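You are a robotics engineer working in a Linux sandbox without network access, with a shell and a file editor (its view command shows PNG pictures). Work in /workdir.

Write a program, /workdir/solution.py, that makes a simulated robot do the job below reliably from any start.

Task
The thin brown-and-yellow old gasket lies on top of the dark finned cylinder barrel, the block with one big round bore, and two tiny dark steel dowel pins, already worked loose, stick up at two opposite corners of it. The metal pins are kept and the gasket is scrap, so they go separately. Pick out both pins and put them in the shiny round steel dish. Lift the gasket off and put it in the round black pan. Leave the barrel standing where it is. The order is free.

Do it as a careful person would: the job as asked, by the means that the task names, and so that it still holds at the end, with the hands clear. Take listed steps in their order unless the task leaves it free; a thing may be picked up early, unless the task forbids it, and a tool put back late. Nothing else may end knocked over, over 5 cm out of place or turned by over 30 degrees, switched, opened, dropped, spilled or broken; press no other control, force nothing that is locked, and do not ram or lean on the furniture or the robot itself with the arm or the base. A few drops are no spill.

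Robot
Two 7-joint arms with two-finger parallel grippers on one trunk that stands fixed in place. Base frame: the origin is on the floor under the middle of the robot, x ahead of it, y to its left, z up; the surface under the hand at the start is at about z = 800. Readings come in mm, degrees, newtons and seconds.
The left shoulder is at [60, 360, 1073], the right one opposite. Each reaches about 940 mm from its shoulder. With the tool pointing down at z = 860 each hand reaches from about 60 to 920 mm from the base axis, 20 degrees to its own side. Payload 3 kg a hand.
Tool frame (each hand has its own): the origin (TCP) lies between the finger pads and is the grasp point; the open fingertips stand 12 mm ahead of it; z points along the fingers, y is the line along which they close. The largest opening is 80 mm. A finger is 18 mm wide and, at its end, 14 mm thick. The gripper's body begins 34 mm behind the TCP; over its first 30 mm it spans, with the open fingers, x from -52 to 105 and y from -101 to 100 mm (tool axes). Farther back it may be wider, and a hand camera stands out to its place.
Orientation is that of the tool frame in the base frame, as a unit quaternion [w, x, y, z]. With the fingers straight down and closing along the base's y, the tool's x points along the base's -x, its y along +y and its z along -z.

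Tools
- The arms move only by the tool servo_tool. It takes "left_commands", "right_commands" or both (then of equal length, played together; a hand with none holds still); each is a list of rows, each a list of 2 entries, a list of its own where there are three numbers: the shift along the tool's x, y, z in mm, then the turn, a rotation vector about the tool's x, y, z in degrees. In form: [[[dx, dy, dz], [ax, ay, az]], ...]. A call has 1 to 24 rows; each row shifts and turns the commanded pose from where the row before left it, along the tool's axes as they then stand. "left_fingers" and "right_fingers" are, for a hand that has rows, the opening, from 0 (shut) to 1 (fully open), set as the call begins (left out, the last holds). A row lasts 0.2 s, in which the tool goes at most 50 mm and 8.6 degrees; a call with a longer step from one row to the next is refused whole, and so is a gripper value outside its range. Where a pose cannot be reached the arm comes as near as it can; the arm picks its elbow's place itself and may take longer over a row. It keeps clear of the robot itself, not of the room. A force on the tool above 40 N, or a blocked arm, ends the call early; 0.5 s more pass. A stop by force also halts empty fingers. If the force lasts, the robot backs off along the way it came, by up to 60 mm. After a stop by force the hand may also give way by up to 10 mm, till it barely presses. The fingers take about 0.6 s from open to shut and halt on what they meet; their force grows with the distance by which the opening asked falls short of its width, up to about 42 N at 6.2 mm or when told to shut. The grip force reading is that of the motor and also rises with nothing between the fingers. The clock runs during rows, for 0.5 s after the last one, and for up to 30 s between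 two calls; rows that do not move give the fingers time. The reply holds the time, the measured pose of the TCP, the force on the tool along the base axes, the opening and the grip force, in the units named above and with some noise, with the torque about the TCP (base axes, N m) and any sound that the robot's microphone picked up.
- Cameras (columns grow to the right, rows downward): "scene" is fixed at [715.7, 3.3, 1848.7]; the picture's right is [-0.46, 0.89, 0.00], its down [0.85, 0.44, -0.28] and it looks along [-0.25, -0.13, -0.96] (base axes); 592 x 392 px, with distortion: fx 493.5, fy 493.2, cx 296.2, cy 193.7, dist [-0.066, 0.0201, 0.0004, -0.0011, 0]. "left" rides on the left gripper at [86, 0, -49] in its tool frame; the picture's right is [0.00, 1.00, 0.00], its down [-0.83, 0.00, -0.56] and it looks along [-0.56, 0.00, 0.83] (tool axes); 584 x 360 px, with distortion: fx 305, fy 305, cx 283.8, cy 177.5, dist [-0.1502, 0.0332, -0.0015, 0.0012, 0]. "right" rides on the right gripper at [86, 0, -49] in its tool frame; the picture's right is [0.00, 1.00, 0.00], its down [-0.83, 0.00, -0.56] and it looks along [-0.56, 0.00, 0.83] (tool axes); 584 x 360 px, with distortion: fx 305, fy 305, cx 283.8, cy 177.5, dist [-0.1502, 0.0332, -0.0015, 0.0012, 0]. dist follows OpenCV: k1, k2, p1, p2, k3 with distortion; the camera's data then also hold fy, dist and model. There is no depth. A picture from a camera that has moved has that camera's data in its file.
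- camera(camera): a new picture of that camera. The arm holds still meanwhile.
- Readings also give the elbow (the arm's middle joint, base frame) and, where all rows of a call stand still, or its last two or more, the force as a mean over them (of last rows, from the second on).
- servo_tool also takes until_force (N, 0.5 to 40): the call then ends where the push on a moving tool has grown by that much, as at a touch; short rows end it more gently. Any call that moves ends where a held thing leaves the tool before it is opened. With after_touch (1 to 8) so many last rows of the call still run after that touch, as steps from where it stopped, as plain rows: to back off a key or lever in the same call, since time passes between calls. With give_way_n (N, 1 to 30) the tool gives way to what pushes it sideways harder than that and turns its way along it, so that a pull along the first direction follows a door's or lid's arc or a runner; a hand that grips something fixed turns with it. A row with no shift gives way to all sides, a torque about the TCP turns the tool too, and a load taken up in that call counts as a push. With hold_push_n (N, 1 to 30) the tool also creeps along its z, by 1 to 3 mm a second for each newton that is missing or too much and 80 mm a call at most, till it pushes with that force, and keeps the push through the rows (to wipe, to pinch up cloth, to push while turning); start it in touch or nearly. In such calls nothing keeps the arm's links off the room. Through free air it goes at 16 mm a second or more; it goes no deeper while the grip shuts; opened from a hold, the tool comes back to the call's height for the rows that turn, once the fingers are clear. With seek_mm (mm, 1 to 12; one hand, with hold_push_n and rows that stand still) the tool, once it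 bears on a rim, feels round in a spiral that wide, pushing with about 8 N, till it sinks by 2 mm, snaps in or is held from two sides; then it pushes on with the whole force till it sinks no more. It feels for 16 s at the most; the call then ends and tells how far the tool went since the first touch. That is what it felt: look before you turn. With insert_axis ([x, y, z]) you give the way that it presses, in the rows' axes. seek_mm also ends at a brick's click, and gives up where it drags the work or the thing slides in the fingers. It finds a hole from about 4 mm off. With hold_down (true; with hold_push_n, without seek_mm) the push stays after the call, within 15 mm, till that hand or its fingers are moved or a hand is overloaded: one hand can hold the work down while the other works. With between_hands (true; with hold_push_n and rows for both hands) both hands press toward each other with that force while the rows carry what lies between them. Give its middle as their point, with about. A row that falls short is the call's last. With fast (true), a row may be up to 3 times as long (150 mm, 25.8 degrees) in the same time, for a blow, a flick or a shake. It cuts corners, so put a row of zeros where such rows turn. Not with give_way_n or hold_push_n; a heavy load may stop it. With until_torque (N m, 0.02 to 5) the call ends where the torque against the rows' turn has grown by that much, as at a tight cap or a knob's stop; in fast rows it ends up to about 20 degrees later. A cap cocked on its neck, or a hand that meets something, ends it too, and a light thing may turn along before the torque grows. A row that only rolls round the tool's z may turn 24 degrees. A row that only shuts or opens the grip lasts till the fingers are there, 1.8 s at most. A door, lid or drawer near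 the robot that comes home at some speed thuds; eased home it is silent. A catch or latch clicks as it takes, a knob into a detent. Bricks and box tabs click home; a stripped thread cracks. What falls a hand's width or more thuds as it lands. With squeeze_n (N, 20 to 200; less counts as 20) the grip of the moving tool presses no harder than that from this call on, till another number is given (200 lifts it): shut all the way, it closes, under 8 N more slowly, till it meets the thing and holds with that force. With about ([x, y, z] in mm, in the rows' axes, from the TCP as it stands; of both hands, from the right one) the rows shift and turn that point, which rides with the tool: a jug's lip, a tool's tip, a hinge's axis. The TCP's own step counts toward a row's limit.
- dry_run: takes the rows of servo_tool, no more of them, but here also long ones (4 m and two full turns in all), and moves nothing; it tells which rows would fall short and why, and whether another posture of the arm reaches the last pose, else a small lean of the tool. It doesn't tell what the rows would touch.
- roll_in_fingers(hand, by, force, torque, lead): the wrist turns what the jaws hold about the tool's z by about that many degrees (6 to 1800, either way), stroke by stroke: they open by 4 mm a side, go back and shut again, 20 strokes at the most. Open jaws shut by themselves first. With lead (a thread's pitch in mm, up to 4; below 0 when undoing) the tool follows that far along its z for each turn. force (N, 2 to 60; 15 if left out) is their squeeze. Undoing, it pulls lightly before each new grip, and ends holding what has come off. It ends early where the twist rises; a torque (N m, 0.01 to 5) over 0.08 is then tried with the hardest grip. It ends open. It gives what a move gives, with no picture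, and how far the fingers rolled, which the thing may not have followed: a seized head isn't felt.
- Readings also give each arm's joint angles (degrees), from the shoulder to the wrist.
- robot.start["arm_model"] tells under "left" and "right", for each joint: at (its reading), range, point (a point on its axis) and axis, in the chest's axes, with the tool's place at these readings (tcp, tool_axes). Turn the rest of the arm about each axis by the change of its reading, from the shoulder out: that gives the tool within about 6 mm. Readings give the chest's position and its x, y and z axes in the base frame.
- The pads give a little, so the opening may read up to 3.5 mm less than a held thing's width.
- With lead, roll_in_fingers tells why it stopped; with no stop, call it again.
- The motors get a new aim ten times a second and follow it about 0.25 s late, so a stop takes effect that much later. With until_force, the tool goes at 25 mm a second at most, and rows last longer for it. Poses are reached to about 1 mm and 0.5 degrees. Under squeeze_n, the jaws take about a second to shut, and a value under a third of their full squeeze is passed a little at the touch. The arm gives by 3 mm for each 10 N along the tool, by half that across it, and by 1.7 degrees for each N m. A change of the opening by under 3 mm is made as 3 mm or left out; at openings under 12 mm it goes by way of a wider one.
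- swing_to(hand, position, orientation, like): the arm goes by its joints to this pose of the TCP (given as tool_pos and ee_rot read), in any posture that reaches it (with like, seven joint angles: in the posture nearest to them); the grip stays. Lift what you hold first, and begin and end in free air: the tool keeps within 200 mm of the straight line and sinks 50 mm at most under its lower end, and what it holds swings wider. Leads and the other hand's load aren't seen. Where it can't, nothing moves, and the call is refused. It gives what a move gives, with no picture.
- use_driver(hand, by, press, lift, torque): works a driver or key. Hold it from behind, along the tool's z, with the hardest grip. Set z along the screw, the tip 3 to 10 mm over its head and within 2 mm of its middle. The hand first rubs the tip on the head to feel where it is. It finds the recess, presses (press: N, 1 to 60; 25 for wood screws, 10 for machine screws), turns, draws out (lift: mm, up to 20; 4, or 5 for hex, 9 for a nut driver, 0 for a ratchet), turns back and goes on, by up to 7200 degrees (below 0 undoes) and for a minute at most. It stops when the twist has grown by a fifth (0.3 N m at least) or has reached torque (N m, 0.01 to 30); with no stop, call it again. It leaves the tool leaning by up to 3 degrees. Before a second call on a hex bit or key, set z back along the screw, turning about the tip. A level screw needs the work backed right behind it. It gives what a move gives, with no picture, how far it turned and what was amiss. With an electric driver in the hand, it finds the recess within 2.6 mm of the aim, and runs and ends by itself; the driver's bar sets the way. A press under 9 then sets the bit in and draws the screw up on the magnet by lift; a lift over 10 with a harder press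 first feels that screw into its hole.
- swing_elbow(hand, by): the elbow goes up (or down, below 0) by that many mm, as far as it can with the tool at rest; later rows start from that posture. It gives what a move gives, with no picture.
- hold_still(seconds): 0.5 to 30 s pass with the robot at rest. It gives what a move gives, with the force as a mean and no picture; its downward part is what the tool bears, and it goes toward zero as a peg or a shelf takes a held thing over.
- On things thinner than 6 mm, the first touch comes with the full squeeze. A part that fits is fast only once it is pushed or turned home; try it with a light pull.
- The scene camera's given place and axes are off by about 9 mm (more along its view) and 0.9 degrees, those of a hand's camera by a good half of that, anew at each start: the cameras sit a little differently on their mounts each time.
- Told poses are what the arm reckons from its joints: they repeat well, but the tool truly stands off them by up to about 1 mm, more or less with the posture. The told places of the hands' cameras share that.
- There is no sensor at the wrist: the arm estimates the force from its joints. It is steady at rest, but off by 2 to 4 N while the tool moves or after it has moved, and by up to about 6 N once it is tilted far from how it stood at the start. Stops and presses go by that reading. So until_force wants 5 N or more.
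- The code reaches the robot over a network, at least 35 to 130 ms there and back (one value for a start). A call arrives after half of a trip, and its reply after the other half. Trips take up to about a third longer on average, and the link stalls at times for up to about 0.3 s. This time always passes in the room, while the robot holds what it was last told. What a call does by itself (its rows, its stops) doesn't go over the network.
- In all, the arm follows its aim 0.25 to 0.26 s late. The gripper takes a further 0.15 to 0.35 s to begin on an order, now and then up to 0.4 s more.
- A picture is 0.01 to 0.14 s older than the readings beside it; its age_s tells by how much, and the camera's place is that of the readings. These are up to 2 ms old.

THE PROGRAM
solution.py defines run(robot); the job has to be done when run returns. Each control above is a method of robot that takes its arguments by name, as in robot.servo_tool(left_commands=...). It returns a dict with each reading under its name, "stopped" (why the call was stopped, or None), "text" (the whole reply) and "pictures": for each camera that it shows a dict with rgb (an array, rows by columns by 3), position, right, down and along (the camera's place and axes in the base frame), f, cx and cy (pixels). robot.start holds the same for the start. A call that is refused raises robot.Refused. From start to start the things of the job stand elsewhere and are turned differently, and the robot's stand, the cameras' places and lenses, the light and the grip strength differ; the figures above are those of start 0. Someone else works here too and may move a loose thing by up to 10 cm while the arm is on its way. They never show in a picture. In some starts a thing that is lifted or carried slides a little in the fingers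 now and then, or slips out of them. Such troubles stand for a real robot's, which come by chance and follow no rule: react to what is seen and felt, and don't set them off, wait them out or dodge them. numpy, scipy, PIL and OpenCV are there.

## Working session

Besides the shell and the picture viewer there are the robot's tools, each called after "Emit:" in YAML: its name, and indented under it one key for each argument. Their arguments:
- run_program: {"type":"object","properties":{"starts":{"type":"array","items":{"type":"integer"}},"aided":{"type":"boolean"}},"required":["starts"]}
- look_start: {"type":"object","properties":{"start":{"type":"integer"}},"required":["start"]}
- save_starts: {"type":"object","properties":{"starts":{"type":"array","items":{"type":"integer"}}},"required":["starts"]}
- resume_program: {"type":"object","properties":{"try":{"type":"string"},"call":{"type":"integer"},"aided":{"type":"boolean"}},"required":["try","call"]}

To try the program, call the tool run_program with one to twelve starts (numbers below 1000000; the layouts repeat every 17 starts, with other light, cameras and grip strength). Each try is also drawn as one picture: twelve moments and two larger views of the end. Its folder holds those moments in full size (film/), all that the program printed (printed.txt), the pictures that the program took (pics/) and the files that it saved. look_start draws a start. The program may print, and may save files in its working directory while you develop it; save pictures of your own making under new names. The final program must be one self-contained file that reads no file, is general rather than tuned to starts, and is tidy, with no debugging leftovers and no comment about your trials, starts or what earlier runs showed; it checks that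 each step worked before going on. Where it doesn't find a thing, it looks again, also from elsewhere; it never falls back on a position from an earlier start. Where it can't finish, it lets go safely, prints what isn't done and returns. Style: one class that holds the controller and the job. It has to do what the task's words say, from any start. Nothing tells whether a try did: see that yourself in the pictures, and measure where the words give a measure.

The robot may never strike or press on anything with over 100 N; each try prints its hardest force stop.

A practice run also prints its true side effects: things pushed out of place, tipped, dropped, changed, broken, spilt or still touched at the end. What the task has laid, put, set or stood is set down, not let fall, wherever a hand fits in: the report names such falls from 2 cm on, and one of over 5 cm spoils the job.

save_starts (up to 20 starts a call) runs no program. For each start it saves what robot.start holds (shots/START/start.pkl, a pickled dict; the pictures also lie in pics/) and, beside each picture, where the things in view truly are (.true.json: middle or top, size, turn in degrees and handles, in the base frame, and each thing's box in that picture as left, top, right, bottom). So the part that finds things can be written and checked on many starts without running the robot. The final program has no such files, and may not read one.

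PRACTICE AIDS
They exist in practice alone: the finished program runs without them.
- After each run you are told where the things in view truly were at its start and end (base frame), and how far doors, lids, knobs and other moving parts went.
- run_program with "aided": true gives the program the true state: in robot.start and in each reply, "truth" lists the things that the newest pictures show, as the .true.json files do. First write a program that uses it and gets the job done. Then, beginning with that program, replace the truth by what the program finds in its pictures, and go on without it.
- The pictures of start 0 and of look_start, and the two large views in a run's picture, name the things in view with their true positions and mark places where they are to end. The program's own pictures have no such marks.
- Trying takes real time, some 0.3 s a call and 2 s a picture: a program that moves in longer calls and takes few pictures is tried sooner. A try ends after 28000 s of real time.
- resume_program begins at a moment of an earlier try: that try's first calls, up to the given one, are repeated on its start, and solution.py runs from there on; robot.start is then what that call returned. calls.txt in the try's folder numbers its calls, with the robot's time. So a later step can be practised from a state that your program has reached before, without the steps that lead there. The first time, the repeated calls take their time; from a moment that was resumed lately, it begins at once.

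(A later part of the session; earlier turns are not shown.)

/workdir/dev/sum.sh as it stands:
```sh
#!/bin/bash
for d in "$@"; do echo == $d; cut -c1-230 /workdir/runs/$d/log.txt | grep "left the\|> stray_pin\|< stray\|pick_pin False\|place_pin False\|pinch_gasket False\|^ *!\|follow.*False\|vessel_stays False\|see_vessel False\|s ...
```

Emit:
run_program:
  starts: [77,78,79,80,81,82,83,84,85,86,87,88]

```text
start 77: the program ran to its end; ended at 269 s after 226 calls; force stops 0; side effects: none; picture: runs/037_start77/film.png
truly, at the start (base frame, mm): dowel pin middle [645.0, -80.0, 896.0], turned -90.0 degrees; steel parts dish middle [797.0, -366.0, 821.0], turned -69.0 degrees; dowel pin middle [615.0, -20.0, 896.0], turned -90.0 degrees; old head gasket middle [645.0, -56.0, 889.0], turned -90.0 degrees; drain pan middle [545.0, 305.0, 826.0], turned 126.0 degrees; cylinder barrel middle [640.0, -52.0, 844.0], turned -90.0 degrees; air filter box middle [784.0, 438.0, 843.0], turned -90.0 degrees
truly, at the end (base frame, mm): dowel pin middle [769.0, -366.0, 821.0], turned -119.0 degrees; steel parts dish middle [797.0, -366.0, 821.0], turned -69.0 degrees; dowel pin middle [800.0, -364.0, 821.0], turned -121.0 degrees; old head gasket middle [549.0, 304.0, 805.0], turned -58.0 degrees; drain pan middle [545.0, 307.0, 826.0], turned 127.0 degrees
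Both pins are in the dish.
The gasket is in the pan.

start 78: the program ran to its end; ended at 226 s after 178 calls; force stops 0; side effects: none; picture: runs/037_start78/film.png
truly, at the start (base frame, mm): dowel pin middle [645.0, -130.0, 896.0], turned -90.0 degrees; steel parts dish middle [747.0, -310.0, 821.0], turned 69.0 degrees; dowel pin middle [615.0, -70.0, 896.0], turned -90.0 degrees; old head gasket middle [645.0, -106.0, 889.0], turned -90.0 degrees; drain pan middle [494.0, 119.0, 826.0], turned -52.0 degrees; cylinder barrel middle [640.0, -102.0, 844.0], turned -90.0 degrees; air filter box middle [784.0, 388.0, 843.0], turned -90.0 degrees; bottle cap middle [947.0, 88.0, 843.0], turned 149.0 degrees
truly, at the end (base frame, mm): dowel pin middle [716.0, -312.0, 821.0], turned -99.0 degrees; steel parts dish middle [747.0, -310.0, 821.0], turned 69.0 degrees; dowel pin middle [750.0, -308.0, 821.0], turned -116.0 degrees; old head gasket middle [494.0, 116.0, 805.0], turned -84.0 degrees; drain pan middle [494.0, 119.0, 826.0], turned -52.0 degrees
Both pins are in the dish.
The gasket is in the pan.

start 79: the program ran to its end; ended at 232 s after 178 calls; force stops 0; side effects: none; picture: runs/037_start79/film.png
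truly, at the start (base frame, mm): dowel pin middle [695.0, -30.0, 896.0], turned -90.0 degrees; steel parts dish middle [753.0, -289.0, 821.0], turned 167.0 degrees; dowel pin middle [665.0, 30.0, 896.0], turned -90.0 degrees; old head gasket middle [695.0, -6.0, 889.0], turned -90.0 degrees; drain pan middle [519.0, 220.0, 826.0], turned 129.0 degrees; cylinder barrel middle [690.0, -2.0, 844.0], turned -90.0 degrees; air filter box middle [834.0, 488.0, 843.0], turned -90.0 degrees; petrol bottle middle [932.0, 79.0, 843.0], turned 149.0 degrees; bottle cap middle [997.0, 188.0, 843.0], turned 149.0 degrees; pressure plate middle [784.0, 595.0, 812.0], turned -90.0 degrees
truly, at the end (base frame, mm): dowel pin middle [722.0, -293.0, 821.0], turned -114.0 degrees; steel parts dish middle [753.0, -289.0, 821.0], turned 167.0 degrees; dowel pin middle [757.0, -288.0, 821.0], turned -139.0 degrees; old head gasket middle [523.0, 216.0, 805.0], turned -69.0 degrees; drain pan middle [520.0, 221.0, 826.0], turned 129.0 degrees
Both pins are in the dish.
The gasket is in the pan.

start 80: the program ran to its end; ended at 245 s after 199 calls; force stops 0; side effects: none; picture: runs/037_start80/film.png
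truly, at the start (base frame, mm): dowel pin middle [545.0, -30.0, 896.0], turned -90.0 degrees; steel parts dish middle [392.0, -216.0, 821.0], turned -64.0 degrees; dowel pin middle [515.0, 30.0, 896.0], turned -90.0 degrees; old head gasket middle [545.0, -6.0, 889.0], turned -90.0 degrees; drain pan middle [490.0, 198.0, 826.0], turned 140.0 degrees; cylinder barrel middle [540.0, -2.0, 844.0], turned -90.0 degrees; petrol bottle middle [782.0, 79.0, 843.0], turned 149.0 degrees; bottle cap middle [847.0, 188.0, 843.0], turned 149.0 degrees; air filter box middle [684.0, 488.0, 843.0], turned -90.0 degrees
truly, at the end (base frame, mm): dowel pin middle [367.0, -228.0, 821.0], turned -98.0 degrees; steel parts dish middle [392.0, -216.0, 821.0], turned -64.0 degrees; dowel pin middle [394.0, -215.0, 821.0], turned -111.0 degrees; old head gasket middle [493.0, 193.0, 805.0], turned -73.0 degrees; drain pan middle [490.0, 198.0, 826.0], turned 140.0 degrees; air filter box middle [684.0, 488.0, 843.0], turned -90.0 degrees
Both pins are in the dish.
The gasket is in the pan.

start 81: the program ran to its end; ended at 278 s after 206 calls; force stops 0; side effects: none; picture: runs/037_start81/film.png
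truly, at the start (base frame, mm): dowel pin middle [545.0, 20.0, 896.0], turned -90.0 degrees; steel parts dish middle [492.0, -384.0, 821.0], turned -131.0 degrees; dowel pin middle [515.0, 80.0, 896.0], turned -90.0 degrees; old head gasket middle [545.0, 44.0, 889.0], turned -90.0 degrees; drain pan middle [395.0, 318.0, 826.0], turned -150.0 degrees; cylinder barrel middle [540.0, 48.0, 844.0], turned -90.0 degrees; petrol bottle middle [782.0, 129.0, 843.0], turned 149.0 degrees; bottle cap middle [847.0, 238.0, 843.0], turned 149.0 degrees; air filter box middle [684.0, 538.0, 843.0], turned -90.0 degrees; paint brush middle [930.0, -360.0, 808.0], turned 5.0 degrees; pliers middle [870.0, 420.0, 808.0], turned 38.0 degrees
truly, at the end (base frame, mm): dowel pin middle [467.0, -379.0, 821.0], turned -138.0 degrees; steel parts dish middle [492.0, -384.0, 821.0], turned -131.0 degrees; dowel pin middle [495.0, -382.0, 821.0], turned -138.0 degrees; old head gasket middle [396.0, 310.0, 805.0], turned -92.0 degrees; drain pan middle [395.0, 318.0, 826.0], turned -150.0 degrees; air filter box middle [684.0, 538.0, 843.0], turned -90.0 degrees; pressure plate middle [634.0, 645.0, 812.0], turned -90.0 degrees
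Both pins are in the dish.
The gasket is in the pan.

start 82: the program ran to its end; ended at 248 s after 195 calls; force stops 0; side effects: none; picture: runs/037_start82/film.png
truly, at the start (base frame, mm): dowel pin middle [645.0, -30.0, 896.0], turned -90.0 degrees; steel parts dish middle [614.0, -366.0, 821.0], turned 0.0 degrees; dowel pin middle [615.0, 30.0, 896.0], turned -90.0 degrees; old head gasket middle [645.0, -6.0, 889.0], turned -90.0 degrees; drain pan middle [435.0, 287.0, 826.0], turned 172.0 degrees; cylinder barrel middle [640.0, -2.0, 844.0], turned -90.0 degrees; petrol bottle middle [882.0, 79.0, 843.0], turned 149.0 degrees; bottle cap middle [947.0, 188.0, 843.0], turned 149.0 degrees; air filter box middle [784.0, 488.0, 843.0], turned -90.0 degrees
truly, at the end (base frame, mm): dowel pin middle [622.0, -402.0, 821.0], turned -126.0 degrees; steel parts dish middle [614.0, -366.0, 821.0], turned 0.0 degrees; dowel pin middle [616.0, -364.0, 821.0], turned -121.0 degrees; old head gasket middle [439.0, 286.0, 805.0], turned -62.0 degrees; drain pan middle [436.0, 290.0, 826.0], turned 173.0 degrees
Both pins are in the dish.
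The gasket is in the pan.

start 83: the program ran to its end; ended at 236 s after 196 calls; force stops 0; side effects: none; picture: runs/037_start83/film.png
truly, at the start (base frame, mm): dowel pin middle [645.0, -30.0, 896.0], turned -90.0 degrees; steel parts dish middle [456.0, -62.0, 821.0], turned -85.0 degrees; dowel pin middle [615.0, 30.0, 896.0], turned -90.0 degrees; old head gasket middle [645.0, -6.0, 889.0], turned -90.0 degrees; drain pan middle [511.0, 239.0, 826.0], turned 69.0 degrees; cylinder barrel middle [640.0, -2.0, 844.0], turned -90.0 degrees; petrol bottle middle [882.0, 79.0, 843.0], turned 149.0 degrees; air filter box middle [784.0, 488.0, 843.0], turned -90.0 degrees
truly, at the end (base frame, mm): dowel pin middle [433.0, -81.0, 821.0], turned -83.0 degrees; steel parts dish middle [456.0, -62.0, 821.0], turned -85.0 degrees; dowel pin middle [458.0, -60.0, 821.0], turned -83.0 degrees; old head gasket middle [516.0, 235.0, 805.0], turned -53.0 degrees; drain pan middle [511.0, 239.0, 826.0], turned 69.0 degrees
Both pins are in the dish.
The gasket is in the pan.

start 84: the program ran to its end; ended at 281 s after 221 calls; force stops 0; side effects: none; picture: runs/037_start84/film.png
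truly, at the start (base frame, mm): dowel pin middle [645.0, 20.0, 896.0], turned -90.0 degrees; steel parts dish middle [453.0, -293.0, 821.0], turned 65.0 degrees; dowel pin middle [615.0, 80.0, 896.0], turned -90.0 degrees; old head gasket middle [645.0, 44.0, 889.0], turned -90.0 degrees; drain pan middle [524.0, 442.0, 826.0], turned -13.0 degrees; cylinder barrel middle [640.0, 48.0, 844.0], turned -90.0 degrees; petrol bottle middle [882.0, 129.0, 843.0], turned 149.0 degrees; air filter box middle [784.0, 538.0, 843.0], turned -90.0 degrees
truly, at the end (base frame, mm): dowel pin middle [426.0, -295.0, 821.0], turned -111.0 degrees; steel parts dish middle [453.0, -293.0, 821.0], turned 65.0 degrees; dowel pin middle [456.0, -292.0, 821.0], turned -125.0 degrees; old head gasket middle [526.0, 440.0, 805.0], turned -44.0 degrees; drain pan middle [524.0, 442.0, 826.0], turned -13.0 degrees
Both pins are in the dish.
The gasket is in the pan.

start 85: the program ran to its end; ended at 281 s after 221 calls; force stops 0; side effects: none; picture: runs/037_start85/film.png
truly, at the start (base frame, mm): dowel pin middle [545.0, -30.0, 896.0], turned -90.0 degrees; steel parts dish middle [684.0, -271.0, 821.0], turned -70.0 degrees; dowel pin middle [515.0, 30.0, 896.0], turned -90.0 degrees; old head gasket middle [545.0, -6.0, 889.0], turned -90.0 degrees; drain pan middle [493.0, 160.0, 826.0], turned 96.0 degrees; cylinder barrel middle [540.0, -2.0, 844.0], turned -90.0 degrees; air filter box middle [684.0, 488.0, 843.0], turned -90.0 degrees; petrol bottle middle [782.0, 79.0, 843.0], turned 149.0 degrees; bottle cap middle [847.0, 188.0, 843.0], turned 149.0 degrees
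truly, at the end (base frame, mm): dowel pin middle [657.0, -274.0, 821.0], turned -114.0 degrees; steel parts dish middle [684.0, -271.0, 821.0], turned -70.0 degrees; dowel pin middle [687.0, -270.0, 821.0], turned -109.0 degrees; old head gasket middle [497.0, 154.0, 805.0], turned -79.0 degrees; drain pan middle [494.0, 160.0, 826.0], turned 96.0 degrees; air filter box middle [684.0, 488.0, 843.0], turned -90.0 degrees
Both pins are in the dish.
The gasket is in the pan.

start 86: the program ran to its end; ended at 314 s after 248 calls; force stops 0; side effects: none; picture: runs/037_start86/film.png
truly, at the start (base frame, mm): dowel pin middle [595.0, -80.0, 896.0], turned -90.0 degrees; steel parts dish middle [496.0, -413.0, 821.0], turned -150.0 degrees; dowel pin middle [565.0, -20.0, 896.0], turned -90.0 degrees; old head gasket middle [595.0, -56.0, 889.0], turned -90.0 degrees; drain pan middle [466.0, 173.0, 826.0], turned 120.0 degrees; cylinder barrel middle [590.0, -52.0, 844.0], turned -90.0 degrees; petrol bottle middle [832.0, 29.0, 843.0], turned 149.0 degrees; bottle cap middle [897.0, 138.0, 843.0], turned 149.0 degrees
truly, at the end (base frame, mm): dowel pin middle [469.0, -410.0, 821.0], turned -140.0 degrees; steel parts dish middle [496.0, -413.0, 821.0], turned -150.0 degrees; dowel pin middle [509.0, -416.0, 818.0], turned 49.0 degrees; old head gasket middle [472.0, 171.0, 805.0], turned -74.0 degrees; drain pan middle [470.0, 176.0, 826.0], turned 120.0 degrees; air filter box middle [734.0, 438.0, 843.0], turned -90.0 degrees; pressure plate middle [684.0, 545.0, 812.0], turned -90.0 degrees
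Both pins are in the dish.
The gasket is in the pan.

start 87: the program ran to its end; ended at 246 s after 192 calls; force stops 0; side effects: none; picture: runs/037_start87/film.png
truly, at the start (base frame, mm): dowel pin middle [545.0, 70.0, 896.0], turned -90.0 degrees; steel parts dish middle [764.0, -143.0, 821.0], turned 118.0 degrees; dowel pin middle [515.0, 130.0, 896.0], turned -90.0 degrees; old head gasket middle [545.0, 94.0, 889.0], turned -90.0 degrees; drain pan middle [480.0, 287.0, 826.0], turned 134.0 degrees; cylinder barrel middle [540.0, 98.0, 844.0], turned -90.0 degrees; petrol bottle middle [782.0, 179.0, 843.0], turned 149.0 degrees
truly, at the end (base frame, mm): dowel pin middle [768.0, -159.0, 821.0], turned -118.0 degrees; steel parts dish middle [764.0, -143.0, 821.0], turned 118.0 degrees; dowel pin middle [766.0, -142.0, 821.0], turned -117.0 degrees; old head gasket middle [486.0, 284.0, 805.0], turned -68.0 degrees; drain pan middle [482.0, 290.0, 826.0], turned 133.0 degrees; air filter box middle [684.0, 588.0, 843.0], turned -90.0 degrees
Both pins are in the dish.
The gasket is in the pan.

start 88: the program ran to its end; ended at 250 s after 199 calls; force stops 0; side effects: none; picture: runs/037_start88/film.png
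truly, at the start (base frame, mm): dowel pin middle [695.0, -80.0, 896.0], turned -90.0 degrees; steel parts dish middle [517.0, -349.0, 821.0], turned -68.0 degrees; dowel pin middle [665.0, -20.0, 896.0], turned -90.0 degrees; old head gasket middle [695.0, -56.0, 889.0], turned -90.0 degrees; drain pan middle [595.0, 124.0, 826.0], turned -10.0 degrees; cylinder barrel middle [690.0, -52.0, 844.0], turned -90.0 degrees; air filter box middle [834.0, 438.0, 843.0], turned -90.0 degrees
truly, at the end (base frame, mm): dowel pin middle [490.0, -348.0, 821.0], turned -119.0 degrees; steel parts dish middle [517.0, -349.0, 821.0], turned -68.0 degrees; dowel pin middle [521.0, -347.0, 821.0], turned -119.0 degrees; old head gasket middle [596.0, 119.0, 805.0], turned -74.0 degrees; drain pan middle [595.0, 124.0, 826.0], turned -10.0 degrees
Both pins are in the dish.
The gasket is in the pan.
```

```bash
cd /workdir; dev/sum.sh $(cd runs; ls -d 037_*)
```

```text
== 037_start77
    < vessel_stays False
    < vessel_stays False
    < vessel_stays False
== 037_start78
== 037_start79
== 037_start80
    < vessel_stays False
== 037_start81
== 037_start82
== 037_start83
    < vessel_stays False
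== 037_start84
    < vessel_stays False
== 037_start85
    < vessel_stays False
      follow right ([686.0, -269.7, 872.0],z[0.0, 0.0, -1.0]) 14.00 -> False | t96.5 p[508.4, -190.0, 850.1] F[-1.6, 0.3, 0.0] w0.0  the held thing left the tool;  q[13, 12, 7, 141, -3, 26, 3]
  < place_pin False
    > stray_pin right [508.4, -190.0, 850.1] 3
    < stray_pin (2.46,[488.9, -182.0, 800.0],None)
== 037_start86
      follow right ([468.2, -410.6, 872.0],z[0.0, -0.0, -1.0]) 14.00 -> False | t53.8 p[468.8, -411.3, 871.8] F[0.9, 0.4, -0.4] w0.0 the held thing left the tool; t q[-1, 0, -5, 154, 0, 25, 0]
  < place_pin False
    > stray_pin right [468.8, -411.3, 871.8] 3
    < stray_pin None
      follow right ([498.0, -414.2, 872.0],z[0.0, -0.0, -1.0]) 14.00 -> False | t105.0 p[459.4, -105.3, 849.0] F[-0.4, 0.1, 0.2] w0.0  the held thing left the tool;  q[25, 11, 6, 142, -2, 25, 19]
  < place_pin False
    > stray_pin right [459.4, -105.3, 849.0] 3
    < stray_pin (1.11,[459.9, -76.8, 800.0],75)
    < pick_pin False
    > stray_pin right [459.4, -105.3, 849.0] 3
    < stray_pin (1.10,[506.9, -124.8, 800.0],75)
== 037_start87
== 037_start88
    < vessel_stays False
```

View /workdir/runs/037_start86/film.png

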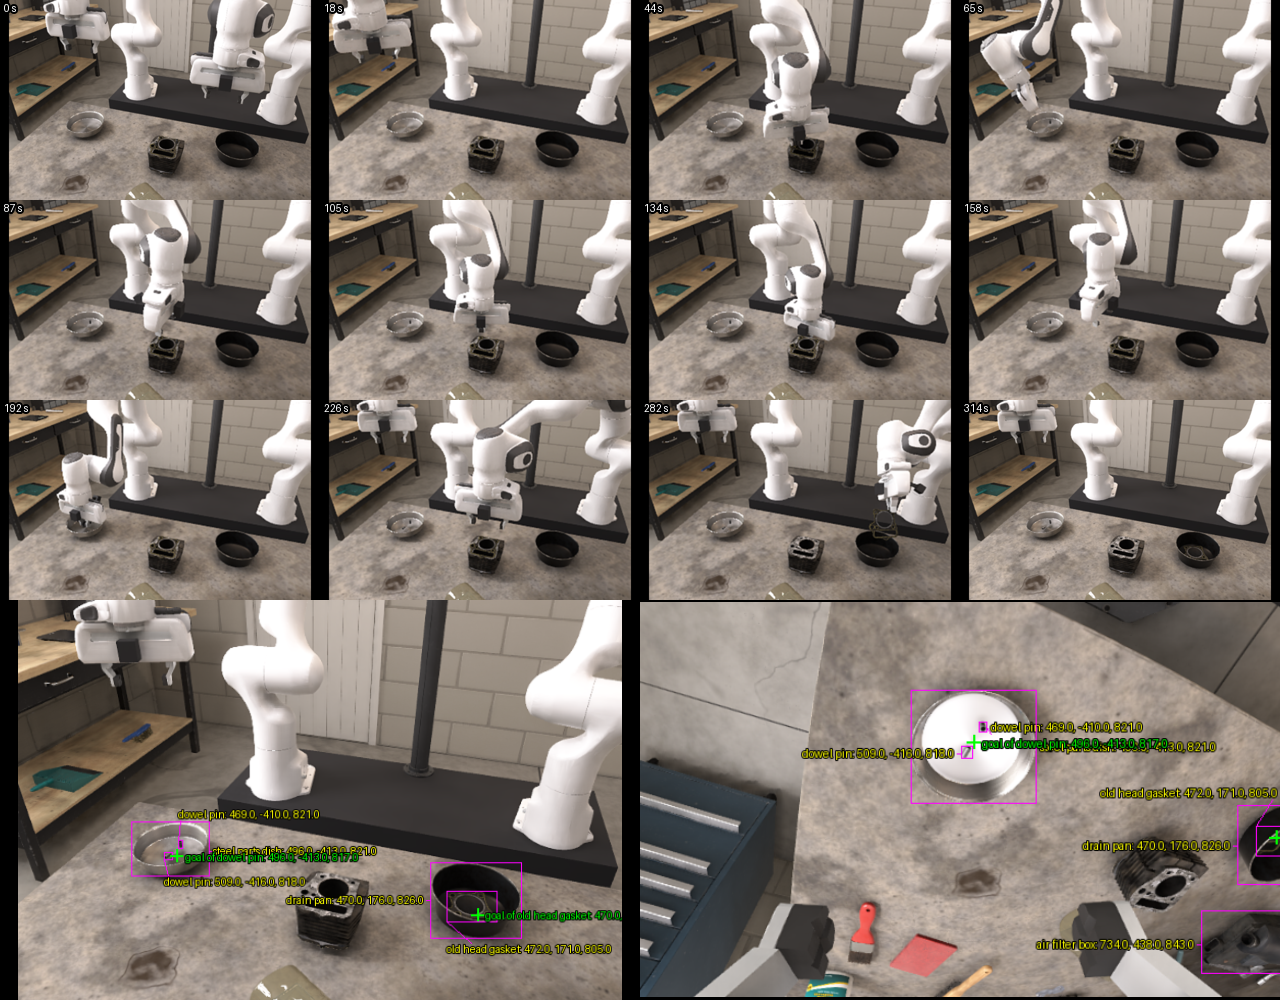

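```bash
cd /workdir; grep -n "" runs/037_start86/log.txt | sed -n '/t105.0/,/place_pin True/p' | cut -c1-200 | grep -v "picture\|reaches" | head -60; for s in 77 80 83 84 88; do echo == $s; grep -B6 "vessel_stays False" runs/037_start$s/log.txt | grep "find_vessel\|> vessel_stays" | cut -c1-170; done
```

```text
110:      follow right ([498.0, -414.2, 872.0],z[0.0, -0.0, -1.0]) 14.00 -> False | t105.0 p[459.4, -105.3, 849.0] F[-0.4, 0.1, 0.2] w0.0  the held thing left the tool;  q[25, 11, 6, 142, -2, 25, 19]
111:    < carry_pin False
112:  < place_pin False
113:  > take_next_pin right True
114:    > stray_pin right [459.4, -105.3, 849.0] 3
115:      follow right ([444.3, -115.9, 985.4],z[-0.21, -0.15, -0.97]) -> True | t107.0 p[443.7, -115.8, 985.5] F[1.0, -0.6, 1.8] w79.7  q[24, -1, 8, 131, 0, 65, -2]
117:      find_pins (pic) [459.4, -105.3, 849.0] 800.00 130 -> ((1.50,[461.9, -77.3, 800.0],60),(1.16,[454.9, -87.8, 800.0],None),(1.04,[490.9, -154.8, 800.0],None),(0.86,[378.9, -67.3, 800.0],None)) 
118:      follow right ([472.4, -89.9, 930.1],z[-0.24, 0.29, -0.93]) -> True | t112.2 p[472.4, -89.7, 930.7] F[-0.3, -0.5, 1.0] w79.7  q[21, 5, 5, 133, 28, 49, 57]
120:      follow right ([427.7, -77.3, 927.7],z[0.0, 0.0, -1.0]) -> True | t115.6 p[427.8, -77.4, 927.3] F[-0.5, -0.1, 0.3] w79.7  q[27, 0, 10, 143, 0, 37, 36]
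122:      follow right ([456.0, -110.9, 927.7],z[0.0, 0.0, -1.0]) -> True | t119.7 p[456.2, -111.3, 928.0] F[-0.7, -0.2, -0.5] w79.7  q[24, 0, 7, 142, 0, 37, -47]
124:      find_pins (pic,pic,pic) [461.9, -77.3, 800.0] 800.00 20 -> ((1.11,[459.9, -76.8, 800.0],75)) cpu0.2
125:    < stray_pin (1.11,[459.9, -76.8, 800.0],75)
126:    > pick_pin right [459.9, -76.8, 800.0] 75
127:      follow right ([459.9, -76.8, 840.7],z[0.0, -0.0, -1.0]) -> True | t126.8 p[459.8, -76.7, 841.0] F[0.8, -1.1, 0.7] w25.8  q[27, 15, 7, 139, -5, 25, 53]
128:      > lower right [459.9, -76.8, 812.7] 4
129:        follow right ([459.9, -76.8, 817.7],z[0.01, -0.0, -1.0]) 5.00 -> True | t128.3 p[460.4, -77.1, 817.3] F[0.2, -0.2, -0.1] w25.8  q[27, 18, 6, 139, -6, 22, 54]
130:        follow right ([459.9, -76.8, 808.7],z[0.01, -0.0, -1.0]) 1.50 -> False | t130.1 p[459.8, -76.8, 812.6] F[0.5, 0.2, 0.4] w25.8 the force on the tool changed b q[28, 19, 6, 138, -6, 21, 54]
131:        follow right ([459.8, -76.8, 815.1],z[0.01, -0.0, -1.0]) 15.00 -> True | t130.9 p[459.8, -76.6, 815.0] F[0.8, -0.4, 0.5] w25.8  q[27, 18, 6, 139, -6, 22, 54]
132:      < lower (True,-0.10)
133:      grip right 0 -> None | t133.6 p[459.8, -76.6, 815.1] F[0.7, -0.4, 0.4] w0.0 
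134:      grip right 26.00 -> None | t135.3 p[459.8, -76.6, 815.1] F[0.8, -0.5, 0.4] w25.9 
135:      follow right ([459.9, -76.8, 835.7],z[0.0, -0.0, -1.0]) 5.00 -> True | t136.9 p[459.3, -76.7, 835.0] F[0.9, -0.1, -0.5] w25.9  q[27, 15, 7, 139, -5, 25, 53]
136:    < pick_pin False
137:    follow right ([420.0, -470.0, 1150.0],z[0.0, 0.0, -1.0]) -> True | t141.1 p[417.6, -471.6, 1148.9] F[-0.2, -0.2, -0.5] w25.9  q[8, -36, -21, 139, -12, 75, -24]
138:    > stray_pin right [459.4, -105.3, 849.0] 3
139:      follow right ([444.3, -115.9, 985.4],z[-0.21, -0.15, -0.97]) -> True | t144.9 p[443.2, -115.4, 983.7] F[0.8, -1.5, 1.1] w79.8  q[28, -1, 4, 131, 0, 65, -2]
141:      find_pins (pic) [459.4, -105.3, 849.0] 800.00 130 -> ((1.30,[510.4, -125.8, 800.0],60),(1.00,[490.9, -154.8, 800.0],None),(0.87,[378.9, -66.8, 800.0],None),(0.72,[329.9, -116.3, 800.0],0)) c
142:      follow right ([520.9, -138.4, 930.1],z[-0.24, 0.29, -0.93]) -> True | t150.0 p[521.4, -138.3, 931.1] F[-0.6, -0.4, 1.5] w79.8  q[21, 9, -1, 128, 26, 52, 52]
144:      follow right ([476.2, -125.8, 927.7],z[0.0, 0.0, -1.0]) -> True | t153.4 p[475.6, -126.0, 927.9] F[1.1, 0.3, 0.5] w79.8  q[26, 1, 2, 141, 0, 38, 29]
146:      follow right ([504.5, -159.4, 927.7],z[0.0, 0.0, -1.0]) -> True | t157.6 p[504.7, -159.6, 928.0] F[-0.9, 0.0, -0.3] w79.8  q[21, 2, 2, 138, 0, 38, -55]
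148:      find_pins (pic,pic,pic) [510.4, -125.8, 800.0] 800.00 20 -> ((1.10,[506.9, -124.8, 800.0],75)) cpu0.2
149:    < stray_pin (1.10,[506.9, -124.8, 800.0],75)
150:    > pick_pin right [506.9, -124.8, 800.0] 75
151:      follow right ([507.0, -124.2, 843.5],z[0.13, 0.48, -0.87]) -> True | t168.0 p[506.9, -124.3, 843.1] F[-0.9, -0.7, -0.7] w26.2  q[27, 15, 0, 138, 78, 21, 59]
152:      > lower right [507.0, -124.2, 815.5] 4
153:        follow right ([507.0, -124.2, 820.5],z[0.13, 0.48, -0.87]) 5.00 -> True | t169.5 p[507.2, -123.8, 821.4] F[-1.1, 0.4, 0.1] w26.2  q[27, 19, 1, 136, 83, 21, 54]
154:        follow right ([507.0, -124.2, 811.5],z[0.13, 0.48, -0.87]) 1.50 -> False | t171.6 p[507.1, -124.6, 815.4] F[0.0, -0.8, -0.7] w26.2 the force on the tool changed b q[27, 20, 1, 136, 84, 20,
155:        follow right ([507.1, -124.6, 817.9],z[0.13, 0.48, -0.87]) 15.00 -> True | t172.4 p[507.2, -124.4, 817.0] F[0.1, -1.1, -1.3] w26.2  q[27, 20, 1, 136, 84, 21, 53]
156:      < lower (True,-0.10)
157:      grip right 0 -> None | t174.9 p[507.1, -124.4, 816.9] F[-0.1, -1.0, -1.4] w6.9 
158:      follow right ([507.0, -124.2, 838.5],z[0.13, 0.48, -0.87]) 5.00 -> True | t176.5 p[507.1, -124.2, 839.4] F[-0.3, 0.4, -1.7] w6.9  q[27, 16, 0, 138, 80, 21, 58]
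159:    < pick_pin True
160:  < take_next_pin True
161:  > place_pin right
162:    > dish_pose right ([-27.0, 3.0, 0.0])
163:    < dish_pose ([498.0, -414.2, 826.7],z[0.0, -0.0, -1.0])
164:    > carry_pin right ([498.0, -414.2, 826.7],z[0.0, -0.0, -1.0])
165:      follow right ([498.0, -414.2, 872.0],z[0.0, -0.0, -1.0]) 14.00 -> True | t184.7 p[499.1, -414.6, 871.3] F[0.4, 0.2, -0.3] w6.9  q[11, 4, -17, 148, 3, 26, -2]
166:    < carry_pin True
167:    > vessel_stays right dish
169:      find_vessel pic dish [496.0, -414.0, 841.0] 110 -> [496.0, -412.0, 841.0] cpu0.0
171:      find_vessel pic dish [496.0, -412.0, 841.0] 110 -> [496.0, -412.0, 841.0] cpu0.0
172:    < vessel_stays True
173:    > lower right [498.0, -414.2, 829.7] 9
174:      follow right ([498.0, -414.2, 834.7],z[0.0, 0.0, -1.0]) 5.00 -> True | t189.8 p[498.7, -414.9, 835.3] F[0.5, 0.6, 1.3] w6.9  q[10, 10, -15, 148, 8, 21, -6]
175:      follow right ([498.0, -414.2, 820.7],z[0.0, 0.0, -1.0]) 1.50 -> False | t191.1 p[498.8, -414.7, 831.7] F[0.0, 0.0, 0.6] w6.9 the force on the tool changed b q[9, 11, -15, 148, 8, 20, -6]
176:      follow right ([498.8, -414.7, 834.2],z[0.0, 0.0, -1.0]) 15.00 -> True | t191.9 p[498.7, -414.7, 833.7] F[0.0, 0.7, 0.7] w6.9  q[10, 10, -15, 148, 8, 21, -6]
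177:    < lower (True,2.00)
178:    grip right 26.00 -> None | t193.6 p[498.6, -414.7, 833.7] F[0.0, 0.7, 0.6] w25.9 
179:    follow right ([498.6, -414.7, 878.7],z[0.0, 0.0, -1.0]) 15.00 -> True | t194.8 p[498.1, -414.3, 878.7] F[0.0, 0.6, 0.7] w25.9  q[11, 3, -17, 148, 2, 28, -1]
== 77
    > vessel_stays right dish
      find_vessel pic dish [802.0, -362.0, 841.0] 110 -> [796.0, -364.0, 841.0] cpu0.0
      find_vessel pic dish [796.0, -364.0, 841.0] 110 -> None cpu0.0
        find_vessel pic dish [796.0, -364.0, 841.0] 150 -> [798.0, -366.0, 841.0] cpu0.0
    > vessel_stays left pan
      find_vessel pic pan [540.0, 298.0, 853.0] 110 -> [544.0, 304.0, 853.0] cpu0.0
== 80
    > vessel_stays right dish
      find_vessel pic dish [392.0, -222.0, 841.0] 110 -> [392.0, -216.0, 841.0] cpu0.0
== 83
    > vessel_stays left pan
      find_vessel pic pan [510.0, 232.0, 853.0] 110 -> [510.0, 238.0, 853.0] cpu0.0
== 84
    > vessel_stays left pan
      find_vessel pic pan [524.0, 448.0, 853.0] 110 -> [522.0, 442.0, 853.0] cpu0.0
== 88
    > vessel_stays right dish
      find_vessel pic dish [516.0, -338.0, 841.0] 110 -> [518.0, -346.0, 841.0] cpu0.0
```

Emit:
run_program:
  starts: [89,90,91,92,93,94,95,96,97,98,99,100]

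```text
start 89: the program ran to its end; ended at 239 s after 198 calls; force stops 0; side effects: none; picture: runs/038_start89/film.png
truly, at the start (base frame, mm): dowel pin middle [495.0, 20.0, 896.0], turned -90.0 degrees; steel parts dish middle [602.0, -268.0, 821.0], turned 116.0 degrees; dowel pin middle [465.0, 80.0, 896.0], turned -90.0 degrees; old head gasket middle [495.0, 44.0, 889.0], turned -90.0 degrees; drain pan middle [444.0, 283.0, 826.0], turned 61.0 degrees; paint brush middle [880.0, -360.0, 808.0], turned 5.0 degrees; cylinder barrel middle [490.0, 48.0, 844.0], turned -90.0 degrees; scouring pad middle [920.0, -220.0, 805.0]; air filter box middle [634.0, 538.0, 843.0], turned -90.0 degrees; petrol bottle middle [732.0, 129.0, 843.0], turned 149.0 degrees
truly, at the end (base frame, mm): dowel pin middle [613.0, -237.0, 821.0], turned -138.0 degrees; steel parts dish middle [602.0, -268.0, 821.0], turned 116.0 degrees; dowel pin middle [605.0, -267.0, 821.0], turned -126.0 degrees; old head gasket middle [447.0, 278.0, 805.0], turned -69.0 degrees; drain pan middle [444.0, 283.0, 826.0], turned 61.0 degrees; air filter box middle [634.0, 538.0, 843.0], turned -90.0 degrees
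Both pins are in the dish.
The gasket is in the pan.

start 90: the program ran to its end; ended at 245 s after 193 calls; force stops 0; side effects: none; picture: runs/038_start90/film.png
truly, at the start (base frame, mm): dowel pin middle [545.0, -80.0, 896.0], turned -90.0 degrees; steel parts dish middle [702.0, -373.0, 821.0], turned 74.0 degrees; old head gasket middle [545.0, -56.0, 889.0], turned -90.0 degrees; drain pan middle [464.0, 414.0, 826.0], turned -136.0 degrees; bottle cap middle [847.0, 138.0, 843.0], turned 149.0 degrees; cylinder barrel middle [540.0, -52.0, 844.0], turned -90.0 degrees; air filter box middle [684.0, 438.0, 843.0], turned -90.0 degrees; petrol bottle middle [782.0, 29.0, 843.0], turned 149.0 degrees; pliers middle [870.0, 320.0, 808.0], turned 38.0 degrees; clutch hub middle [712.0, 540.0, 810.0], turned -90.0 degrees; pressure plate middle [634.0, 545.0, 812.0], turned -90.0 degrees; pipe-handled hammer middle [796.0, 505.0, 813.0], turned -96.0 degrees
truly, at the end (base frame, mm): dowel pin middle [672.0, -372.0, 821.0], turned -122.0 degrees; steel parts dish middle [702.0, -373.0, 821.0], turned 74.0 degrees; dowel pin middle [705.0, -373.0, 821.0], turned -122.0 degrees; old head gasket middle [469.0, 409.0, 805.0], turned -50.0 degrees; drain pan middle [464.0, 414.0, 826.0], turned -136.0 degrees; air filter box middle [684.0, 438.0, 843.0], turned -90.0 degrees; pressure plate middle [634.0, 545.0, 812.0], turned -90.0 degrees; large spanner middle [600.0, 625.0, 804.0], turned 144.0 degrees; engine bracket middle [605.0, 648.0, 802.0], turned 144.0 degrees; medium spanner middle [592.0, 697.0, 803.0], turned 136.0 degrees
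Both pins are in the dish.
The gasket is in the pan.

start 91: the program ran to its end; ended at 263 s after 208 calls; force stops 0; side effects: none; picture: runs/038_start91/film.png
truly, at the start (base frame, mm): dowel pin middle [695.0, -30.0, 896.0], turned -90.0 degrees; steel parts dish middle [867.0, -371.0, 821.0], turned 102.0 degrees; dowel pin middle [665.0, 30.0, 896.0], turned -90.0 degrees; old head gasket middle [695.0, -6.0, 889.0], turned -90.0 degrees; drain pan middle [489.0, 176.0, 826.0], turned 70.0 degrees; cylinder barrel middle [690.0, -2.0, 844.0], turned -90.0 degrees
truly, at the end (base frame, mm): dowel pin middle [841.0, -370.0, 821.0], turned -121.0 degrees; steel parts dish middle [867.0, -371.0, 821.0], turned 102.0 degrees; dowel pin middle [871.0, -370.0, 821.0], turned -121.0 degrees; old head gasket middle [492.0, 170.0, 805.0], turned -79.0 degrees; drain pan middle [489.0, 176.0, 826.0], turned 70.0 degrees
Both pins are in the dish.
The gasket is in the pan.

start 92: the program ran to its end; ended at 244 s after 194 calls; force stops 0; side effects: none; picture: runs/038_start92/film.png
truly, at the start (base frame, mm): dowel pin middle [645.0, -80.0, 896.0], turned -90.0 degrees; steel parts dish middle [534.0, -230.0, 821.0], turned -5.0 degrees; dowel pin middle [615.0, -20.0, 896.0], turned -90.0 degrees; old head gasket middle [645.0, -56.0, 889.0], turned -90.0 degrees; drain pan middle [471.0, 220.0, 826.0], turned 12.0 degrees; cylinder barrel middle [640.0, -52.0, 844.0], turned -90.0 degrees
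truly, at the end (base frame, mm): dowel pin middle [512.0, -239.0, 821.0], turned -105.0 degrees; steel parts dish middle [534.0, -230.0, 821.0], turned -5.0 degrees; dowel pin middle [537.0, -229.0, 821.0], turned -105.0 degrees; old head gasket middle [476.0, 214.0, 805.0], turned -75.0 degrees; drain pan middle [474.0, 218.0, 826.0], turned 12.0 degrees
Both pins are in the dish.
The gasket is in the pan.

start 93: the program ran to its end; ended at 278 s after 216 calls; force stops 0; side effects: none; picture: runs/038_start93/film.png
truly, at the start (base frame, mm): dowel pin middle [595.0, -30.0, 896.0], turned -90.0 degrees; steel parts dish middle [671.0, -324.0, 821.0], turned 79.0 degrees; dowel pin middle [565.0, 30.0, 896.0], turned -90.0 degrees; old head gasket middle [595.0, -6.0, 889.0], turned -90.0 degrees; drain pan middle [502.0, 372.0, 826.0], turned -73.0 degrees; cylinder barrel middle [590.0, -2.0, 844.0], turned -90.0 degrees; air filter box middle [734.0, 488.0, 843.0], turned -90.0 degrees; bottle cap middle [897.0, 188.0, 843.0], turned 149.0 degrees; petrol bottle middle [832.0, 79.0, 843.0], turned 149.0 degrees; pliers middle [920.0, 370.0, 808.0], turned 38.0 degrees
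truly, at the end (base frame, mm): dowel pin middle [670.0, -362.0, 821.0], turned -116.0 degrees; steel parts dish middle [671.0, -324.0, 821.0], turned 79.0 degrees; dowel pin middle [673.0, -322.0, 821.0], turned -132.0 degrees; old head gasket middle [507.0, 371.0, 805.0], turned -52.0 degrees; drain pan middle [502.0, 375.0, 826.0], turned -73.0 degrees; air filter box middle [734.0, 488.0, 843.0], turned -90.0 degrees
Both pins are in the dish.
The gasket is in the pan.

start 94: the program ran to its end; ended at 246 s after 195 calls; force stops 0; side effects: none; picture: runs/038_start94/film.png
truly, at the start (base frame, mm): dowel pin middle [645.0, -80.0, 896.0], turned -90.0 degrees; steel parts dish middle [797.0, -366.0, 821.0], turned -69.0 degrees; dowel pin middle [615.0, -20.0, 896.0], turned -90.0 degrees; old head gasket middle [645.0, -56.0, 889.0], turned -90.0 degrees; drain pan middle [545.0, 305.0, 826.0], turned 126.0 degrees; cylinder barrel middle [640.0, -52.0, 844.0], turned -90.0 degrees; air filter box middle [784.0, 438.0, 843.0], turned -90.0 degrees
truly, at the end (base frame, mm): dowel pin middle [766.0, -363.0, 821.0], turned -118.0 degrees; steel parts dish middle [797.0, -366.0, 821.0], turned -69.0 degrees; dowel pin middle [801.0, -365.0, 821.0], turned -138.0 degrees; old head gasket middle [547.0, 301.0, 805.0], turned -62.0 degrees; drain pan middle [545.0, 305.0, 826.0], turned 126.0 degrees
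Both pins are in the dish.
The gasket is in the pan.

start 95: the program ran to its end; ended at 274 s after 222 calls; force stops 0; side effects: none; picture: runs/038_start95/film.png
truly, at the start (base frame, mm): dowel pin middle [645.0, -130.0, 896.0], turned -90.0 degrees; steel parts dish middle [747.0, -310.0, 821.0], turned 69.0 degrees; dowel pin middle [615.0, -70.0, 896.0], turned -90.0 degrees; old head gasket middle [645.0, -106.0, 889.0], turned -90.0 degrees; drain pan middle [494.0, 119.0, 826.0], turned -52.0 degrees; cylinder barrel middle [640.0, -102.0, 844.0], turned -90.0 degrees; air filter box middle [784.0, 388.0, 843.0], turned -90.0 degrees; petrol bottle middle [882.0, -21.0, 843.0], turned 149.0 degrees; bottle cap middle [947.0, 88.0, 843.0], turned 149.0 degrees
truly, at the end (base frame, mm): dowel pin middle [722.0, -313.0, 821.0], turned -100.0 degrees; steel parts dish middle [747.0, -310.0, 821.0], turned 69.0 degrees; dowel pin middle [750.0, -309.0, 821.0], turned -103.0 degrees; old head gasket middle [495.0, 115.0, 805.0], turned -86.0 degrees; drain pan middle [494.0, 119.0, 826.0], turned -52.0 degrees
Both pins are in the dish.
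The gasket is in the pan.

start 96: the program ran to its end; ended at 251 s after 189 calls; force stops 0; side effects: none; picture: runs/038_start96/film.png
truly, at the start (base frame, mm): dowel pin middle [695.0, -30.0, 896.0], turned -90.0 degrees; steel parts dish middle [753.0, -289.0, 821.0], turned 167.0 degrees; dowel pin middle [665.0, 30.0, 896.0], turned -90.0 degrees; old head gasket middle [695.0, -6.0, 889.0], turned -90.0 degrees; drain pan middle [519.0, 220.0, 826.0], turned 129.0 degrees; cylinder barrel middle [690.0, -2.0, 844.0], turned -90.0 degrees
truly, at the end (base frame, mm): dowel pin middle [720.0, -293.0, 821.0], turned -115.0 degrees; steel parts dish middle [753.0, -289.0, 821.0], turned 167.0 degrees; dowel pin middle [757.0, -288.0, 821.0], turned -116.0 degrees; old head gasket middle [523.0, 215.0, 805.0], turned -69.0 degrees; drain pan middle [519.0, 220.0, 826.0], turned 129.0 degrees
Both pins are in the dish.
The gasket is in the pan.

start 97: the program ran to its end; ended at 256 s after 201 calls; force stops 0; side effects: none; picture: runs/038_start97/film.png
truly, at the start (base frame, mm): dowel pin middle [545.0, -30.0, 896.0], turned -90.0 degrees; steel parts dish middle [392.0, -216.0, 821.0], turned -64.0 degrees; dowel pin middle [515.0, 30.0, 896.0], turned -90.0 degrees; old head gasket middle [545.0, -6.0, 889.0], turned -90.0 degrees; drain pan middle [490.0, 198.0, 826.0], turned 140.0 degrees; cylinder barrel middle [540.0, -2.0, 844.0], turned -90.0 degrees; air filter box middle [684.0, 488.0, 843.0], turned -90.0 degrees; bottle cap middle [847.0, 188.0, 843.0], turned 149.0 degrees; petrol bottle middle [782.0, 79.0, 843.0], turned 149.0 degrees
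truly, at the end (base frame, mm): dowel pin middle [364.0, -227.0, 821.0], turned -97.0 degrees; steel parts dish middle [392.0, -216.0, 821.0], turned -64.0 degrees; dowel pin middle [394.0, -215.0, 821.0], turned -112.0 degrees; old head gasket middle [491.0, 196.0, 805.0], turned -71.0 degrees; drain pan middle [490.0, 199.0, 826.0], turned 140.0 degrees; air filter box middle [684.0, 488.0, 843.0], turned -90.0 degrees
Both pins are in the dish.
The gasket is in the pan.

start 98: the program ran to its end; ended at 337 s after 275 calls; force stops 0; side effects: none; picture: runs/038_start98/film.png
truly, at the start (base frame, mm): dowel pin middle [545.0, 20.0, 896.0], turned -90.0 degrees; steel parts dish middle [492.0, -384.0, 821.0], turned -131.0 degrees; dowel pin middle [515.0, 80.0, 896.0], turned -90.0 degrees; old head gasket middle [545.0, 44.0, 889.0], turned -90.0 degrees; drain pan middle [395.0, 318.0, 826.0], turned -150.0 degrees; cylinder barrel middle [540.0, 48.0, 844.0], turned -90.0 degrees; air filter box middle [684.0, 538.0, 843.0], turned -90.0 degrees; petrol bottle middle [782.0, 129.0, 843.0], turned 149.0 degrees; bottle cap middle [847.0, 238.0, 843.0], turned 149.0 degrees
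truly, at the end (base frame, mm): dowel pin middle [464.0, -381.0, 818.0], turned 71.0 degrees; steel parts dish middle [492.0, -384.0, 821.0], turned -131.0 degrees; dowel pin middle [494.0, -384.0, 821.0], turned -121.0 degrees; old head gasket middle [400.0, 320.0, 805.0], turned -71.0 degrees; drain pan middle [398.0, 324.0, 826.0], turned -149.0 degrees; air filter box middle [684.0, 538.0, 843.0], turned -90.0 degrees; pressure plate middle [634.0, 645.0, 812.0], turned -90.0 degrees
Both pins are in the dish.
The gasket is in the pan.

start 99: the program ran to its end; ended at 251 s after 208 calls; force stops 0; side effects: none; picture: runs/038_start99/film.png
truly, at the start (base frame, mm): dowel pin middle [645.0, -30.0, 896.0], turned -90.0 degrees; steel parts dish middle [614.0, -366.0, 821.0], turned 0.0 degrees; dowel pin middle [615.0, 30.0, 896.0], turned -90.0 degrees; old head gasket middle [645.0, -6.0, 889.0], turned -90.0 degrees; drain pan middle [435.0, 287.0, 826.0], turned 172.0 degrees; cylinder barrel middle [640.0, -2.0, 844.0], turned -90.0 degrees; petrol bottle middle [882.0, 79.0, 843.0], turned 149.0 degrees; bottle cap middle [947.0, 188.0, 843.0], turned 149.0 degrees; air filter box middle [784.0, 488.0, 843.0], turned -90.0 degrees; pliers middle [970.0, 370.0, 808.0], turned 38.0 degrees
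truly, at the end (base frame, mm): dowel pin middle [586.0, -364.0, 821.0], turned -121.0 degrees; steel parts dish middle [614.0, -366.0, 821.0], turned 0.0 degrees; dowel pin middle [608.0, -359.0, 818.0], turned -121.0 degrees; old head gasket middle [439.0, 285.0, 805.0], turned -62.0 degrees; drain pan middle [436.0, 288.0, 826.0], turned 173.0 degrees
Both pins are in the dish.
The gasket is in the pan.

start 100: the program ran to its end; ended at 243 s after 201 calls; force stops 0; side effects: none; picture: runs/038_start100/film.png
truly, at the start (base frame, mm): dowel pin middle [645.0, -30.0, 896.0], turned -90.0 degrees; steel parts dish middle [456.0, -62.0, 821.0], turned -85.0 degrees; dowel pin middle [615.0, 30.0, 896.0], turned -90.0 degrees; old head gasket middle [645.0, -6.0, 889.0], turned -90.0 degrees; drain pan middle [511.0, 239.0, 826.0], turned 69.0 degrees; cylinder barrel middle [640.0, -2.0, 844.0], turned -90.0 degrees; petrol bottle middle [882.0, 79.0, 843.0], turned 149.0 degrees
truly, at the end (base frame, mm): dowel pin middle [433.0, -79.0, 821.0], turned -83.0 degrees; steel parts dish middle [456.0, -62.0, 821.0], turned -85.0 degrees; dowel pin middle [457.0, -61.0, 821.0], turned -84.0 degrees; old head gasket middle [515.0, 235.0, 805.0], turned -53.0 degrees; drain pan middle [511.0, 239.0, 826.0], turned 69.0 degrees
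Both pins are in the dish.
The gasket is in the pan.
```

```bash
cd /workdir; dev/sum.sh $(cd runs; ls -d 038_*) | grep -v "vessel_stays False"
```

```text
== 038_start100
== 038_start89
== 038_start90
== 038_start91
== 038_start92
== 038_start93
== 038_start94
== 038_start95
      follow right ([750.0, -309.9, 872.0],z[0.0, 0.0, -1.0]) 14.00 -> False | t85.2 p[507.7, -71.5, 889.4] F[0.6, -0.6, 0.7] w0.6  the held thing left the tool;  q[21, 13, 11, 131, -4, 35, 11]
  < place_pin False
    > stray_pin right [507.7, -71.5, 889.4] 3
    < stray_pin (2.09,[525.2, -70.5, 800.0],None)
== 038_start96
== 038_start97
== 038_start98
      follow right ([456.1, -386.2, 872.0],z[0.0, -0.0, -1.0]) 14.00 -> False | t58.4 p[515.6, -185.6, 850.4] F[1.3, 1.6, 0.8] w0.0  the held thing left the tool;  q[3, 13, 16, 139, -8, 27, 6]
  < place_pin False
    > stray_pin right [515.6, -185.6, 850.4] 3
    < stray_pin (1.40,[523.1, -204.6, 800.0],90)
      follow right ([494.0, -384.1, 872.0],z[0.0, -0.0, -1.0]) 14.00 -> False | t132.1 p[416.2, 79.3, 892.3] F[3.9, 0.4, -0.3] w0.0  the held thing left the tool;  q[28, 19, 22, 123, -11, 38, 22]
  < place_pin False
    > stray_pin right [416.2, 79.3, 892.3] 3
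    < stray_pin (2.33,[434.2, 82.3, 800.0],None)
      follow right ([494.0, -384.1, 872.0],z[0.0, -0.0, -1.0]) 14.00 -> False | t164.8 p[399.5, -69.8, 849.9] F[2.9, 2.5, -0.1] w0.0  the held thing left the tool;  q[29, 7, 9, 150, -20, 17, 59]
  < place_pin False
    > stray_pin right [399.5, -69.8, 849.9] 3
    < stray_pin (2.34,[398.5, -49.3, 800.0],None)
    follow left ([371.1, 341.9, 1080.0],z[0.56, 0.19, -0.81]) 30.00 -> False | t322.4 p[372.1, 342.0, 1070.5] F[-2.2, 0.7, -0.4] w80.0  q[-30, -41, 29, 150, -163, -32, 97]
== 038_start99
```

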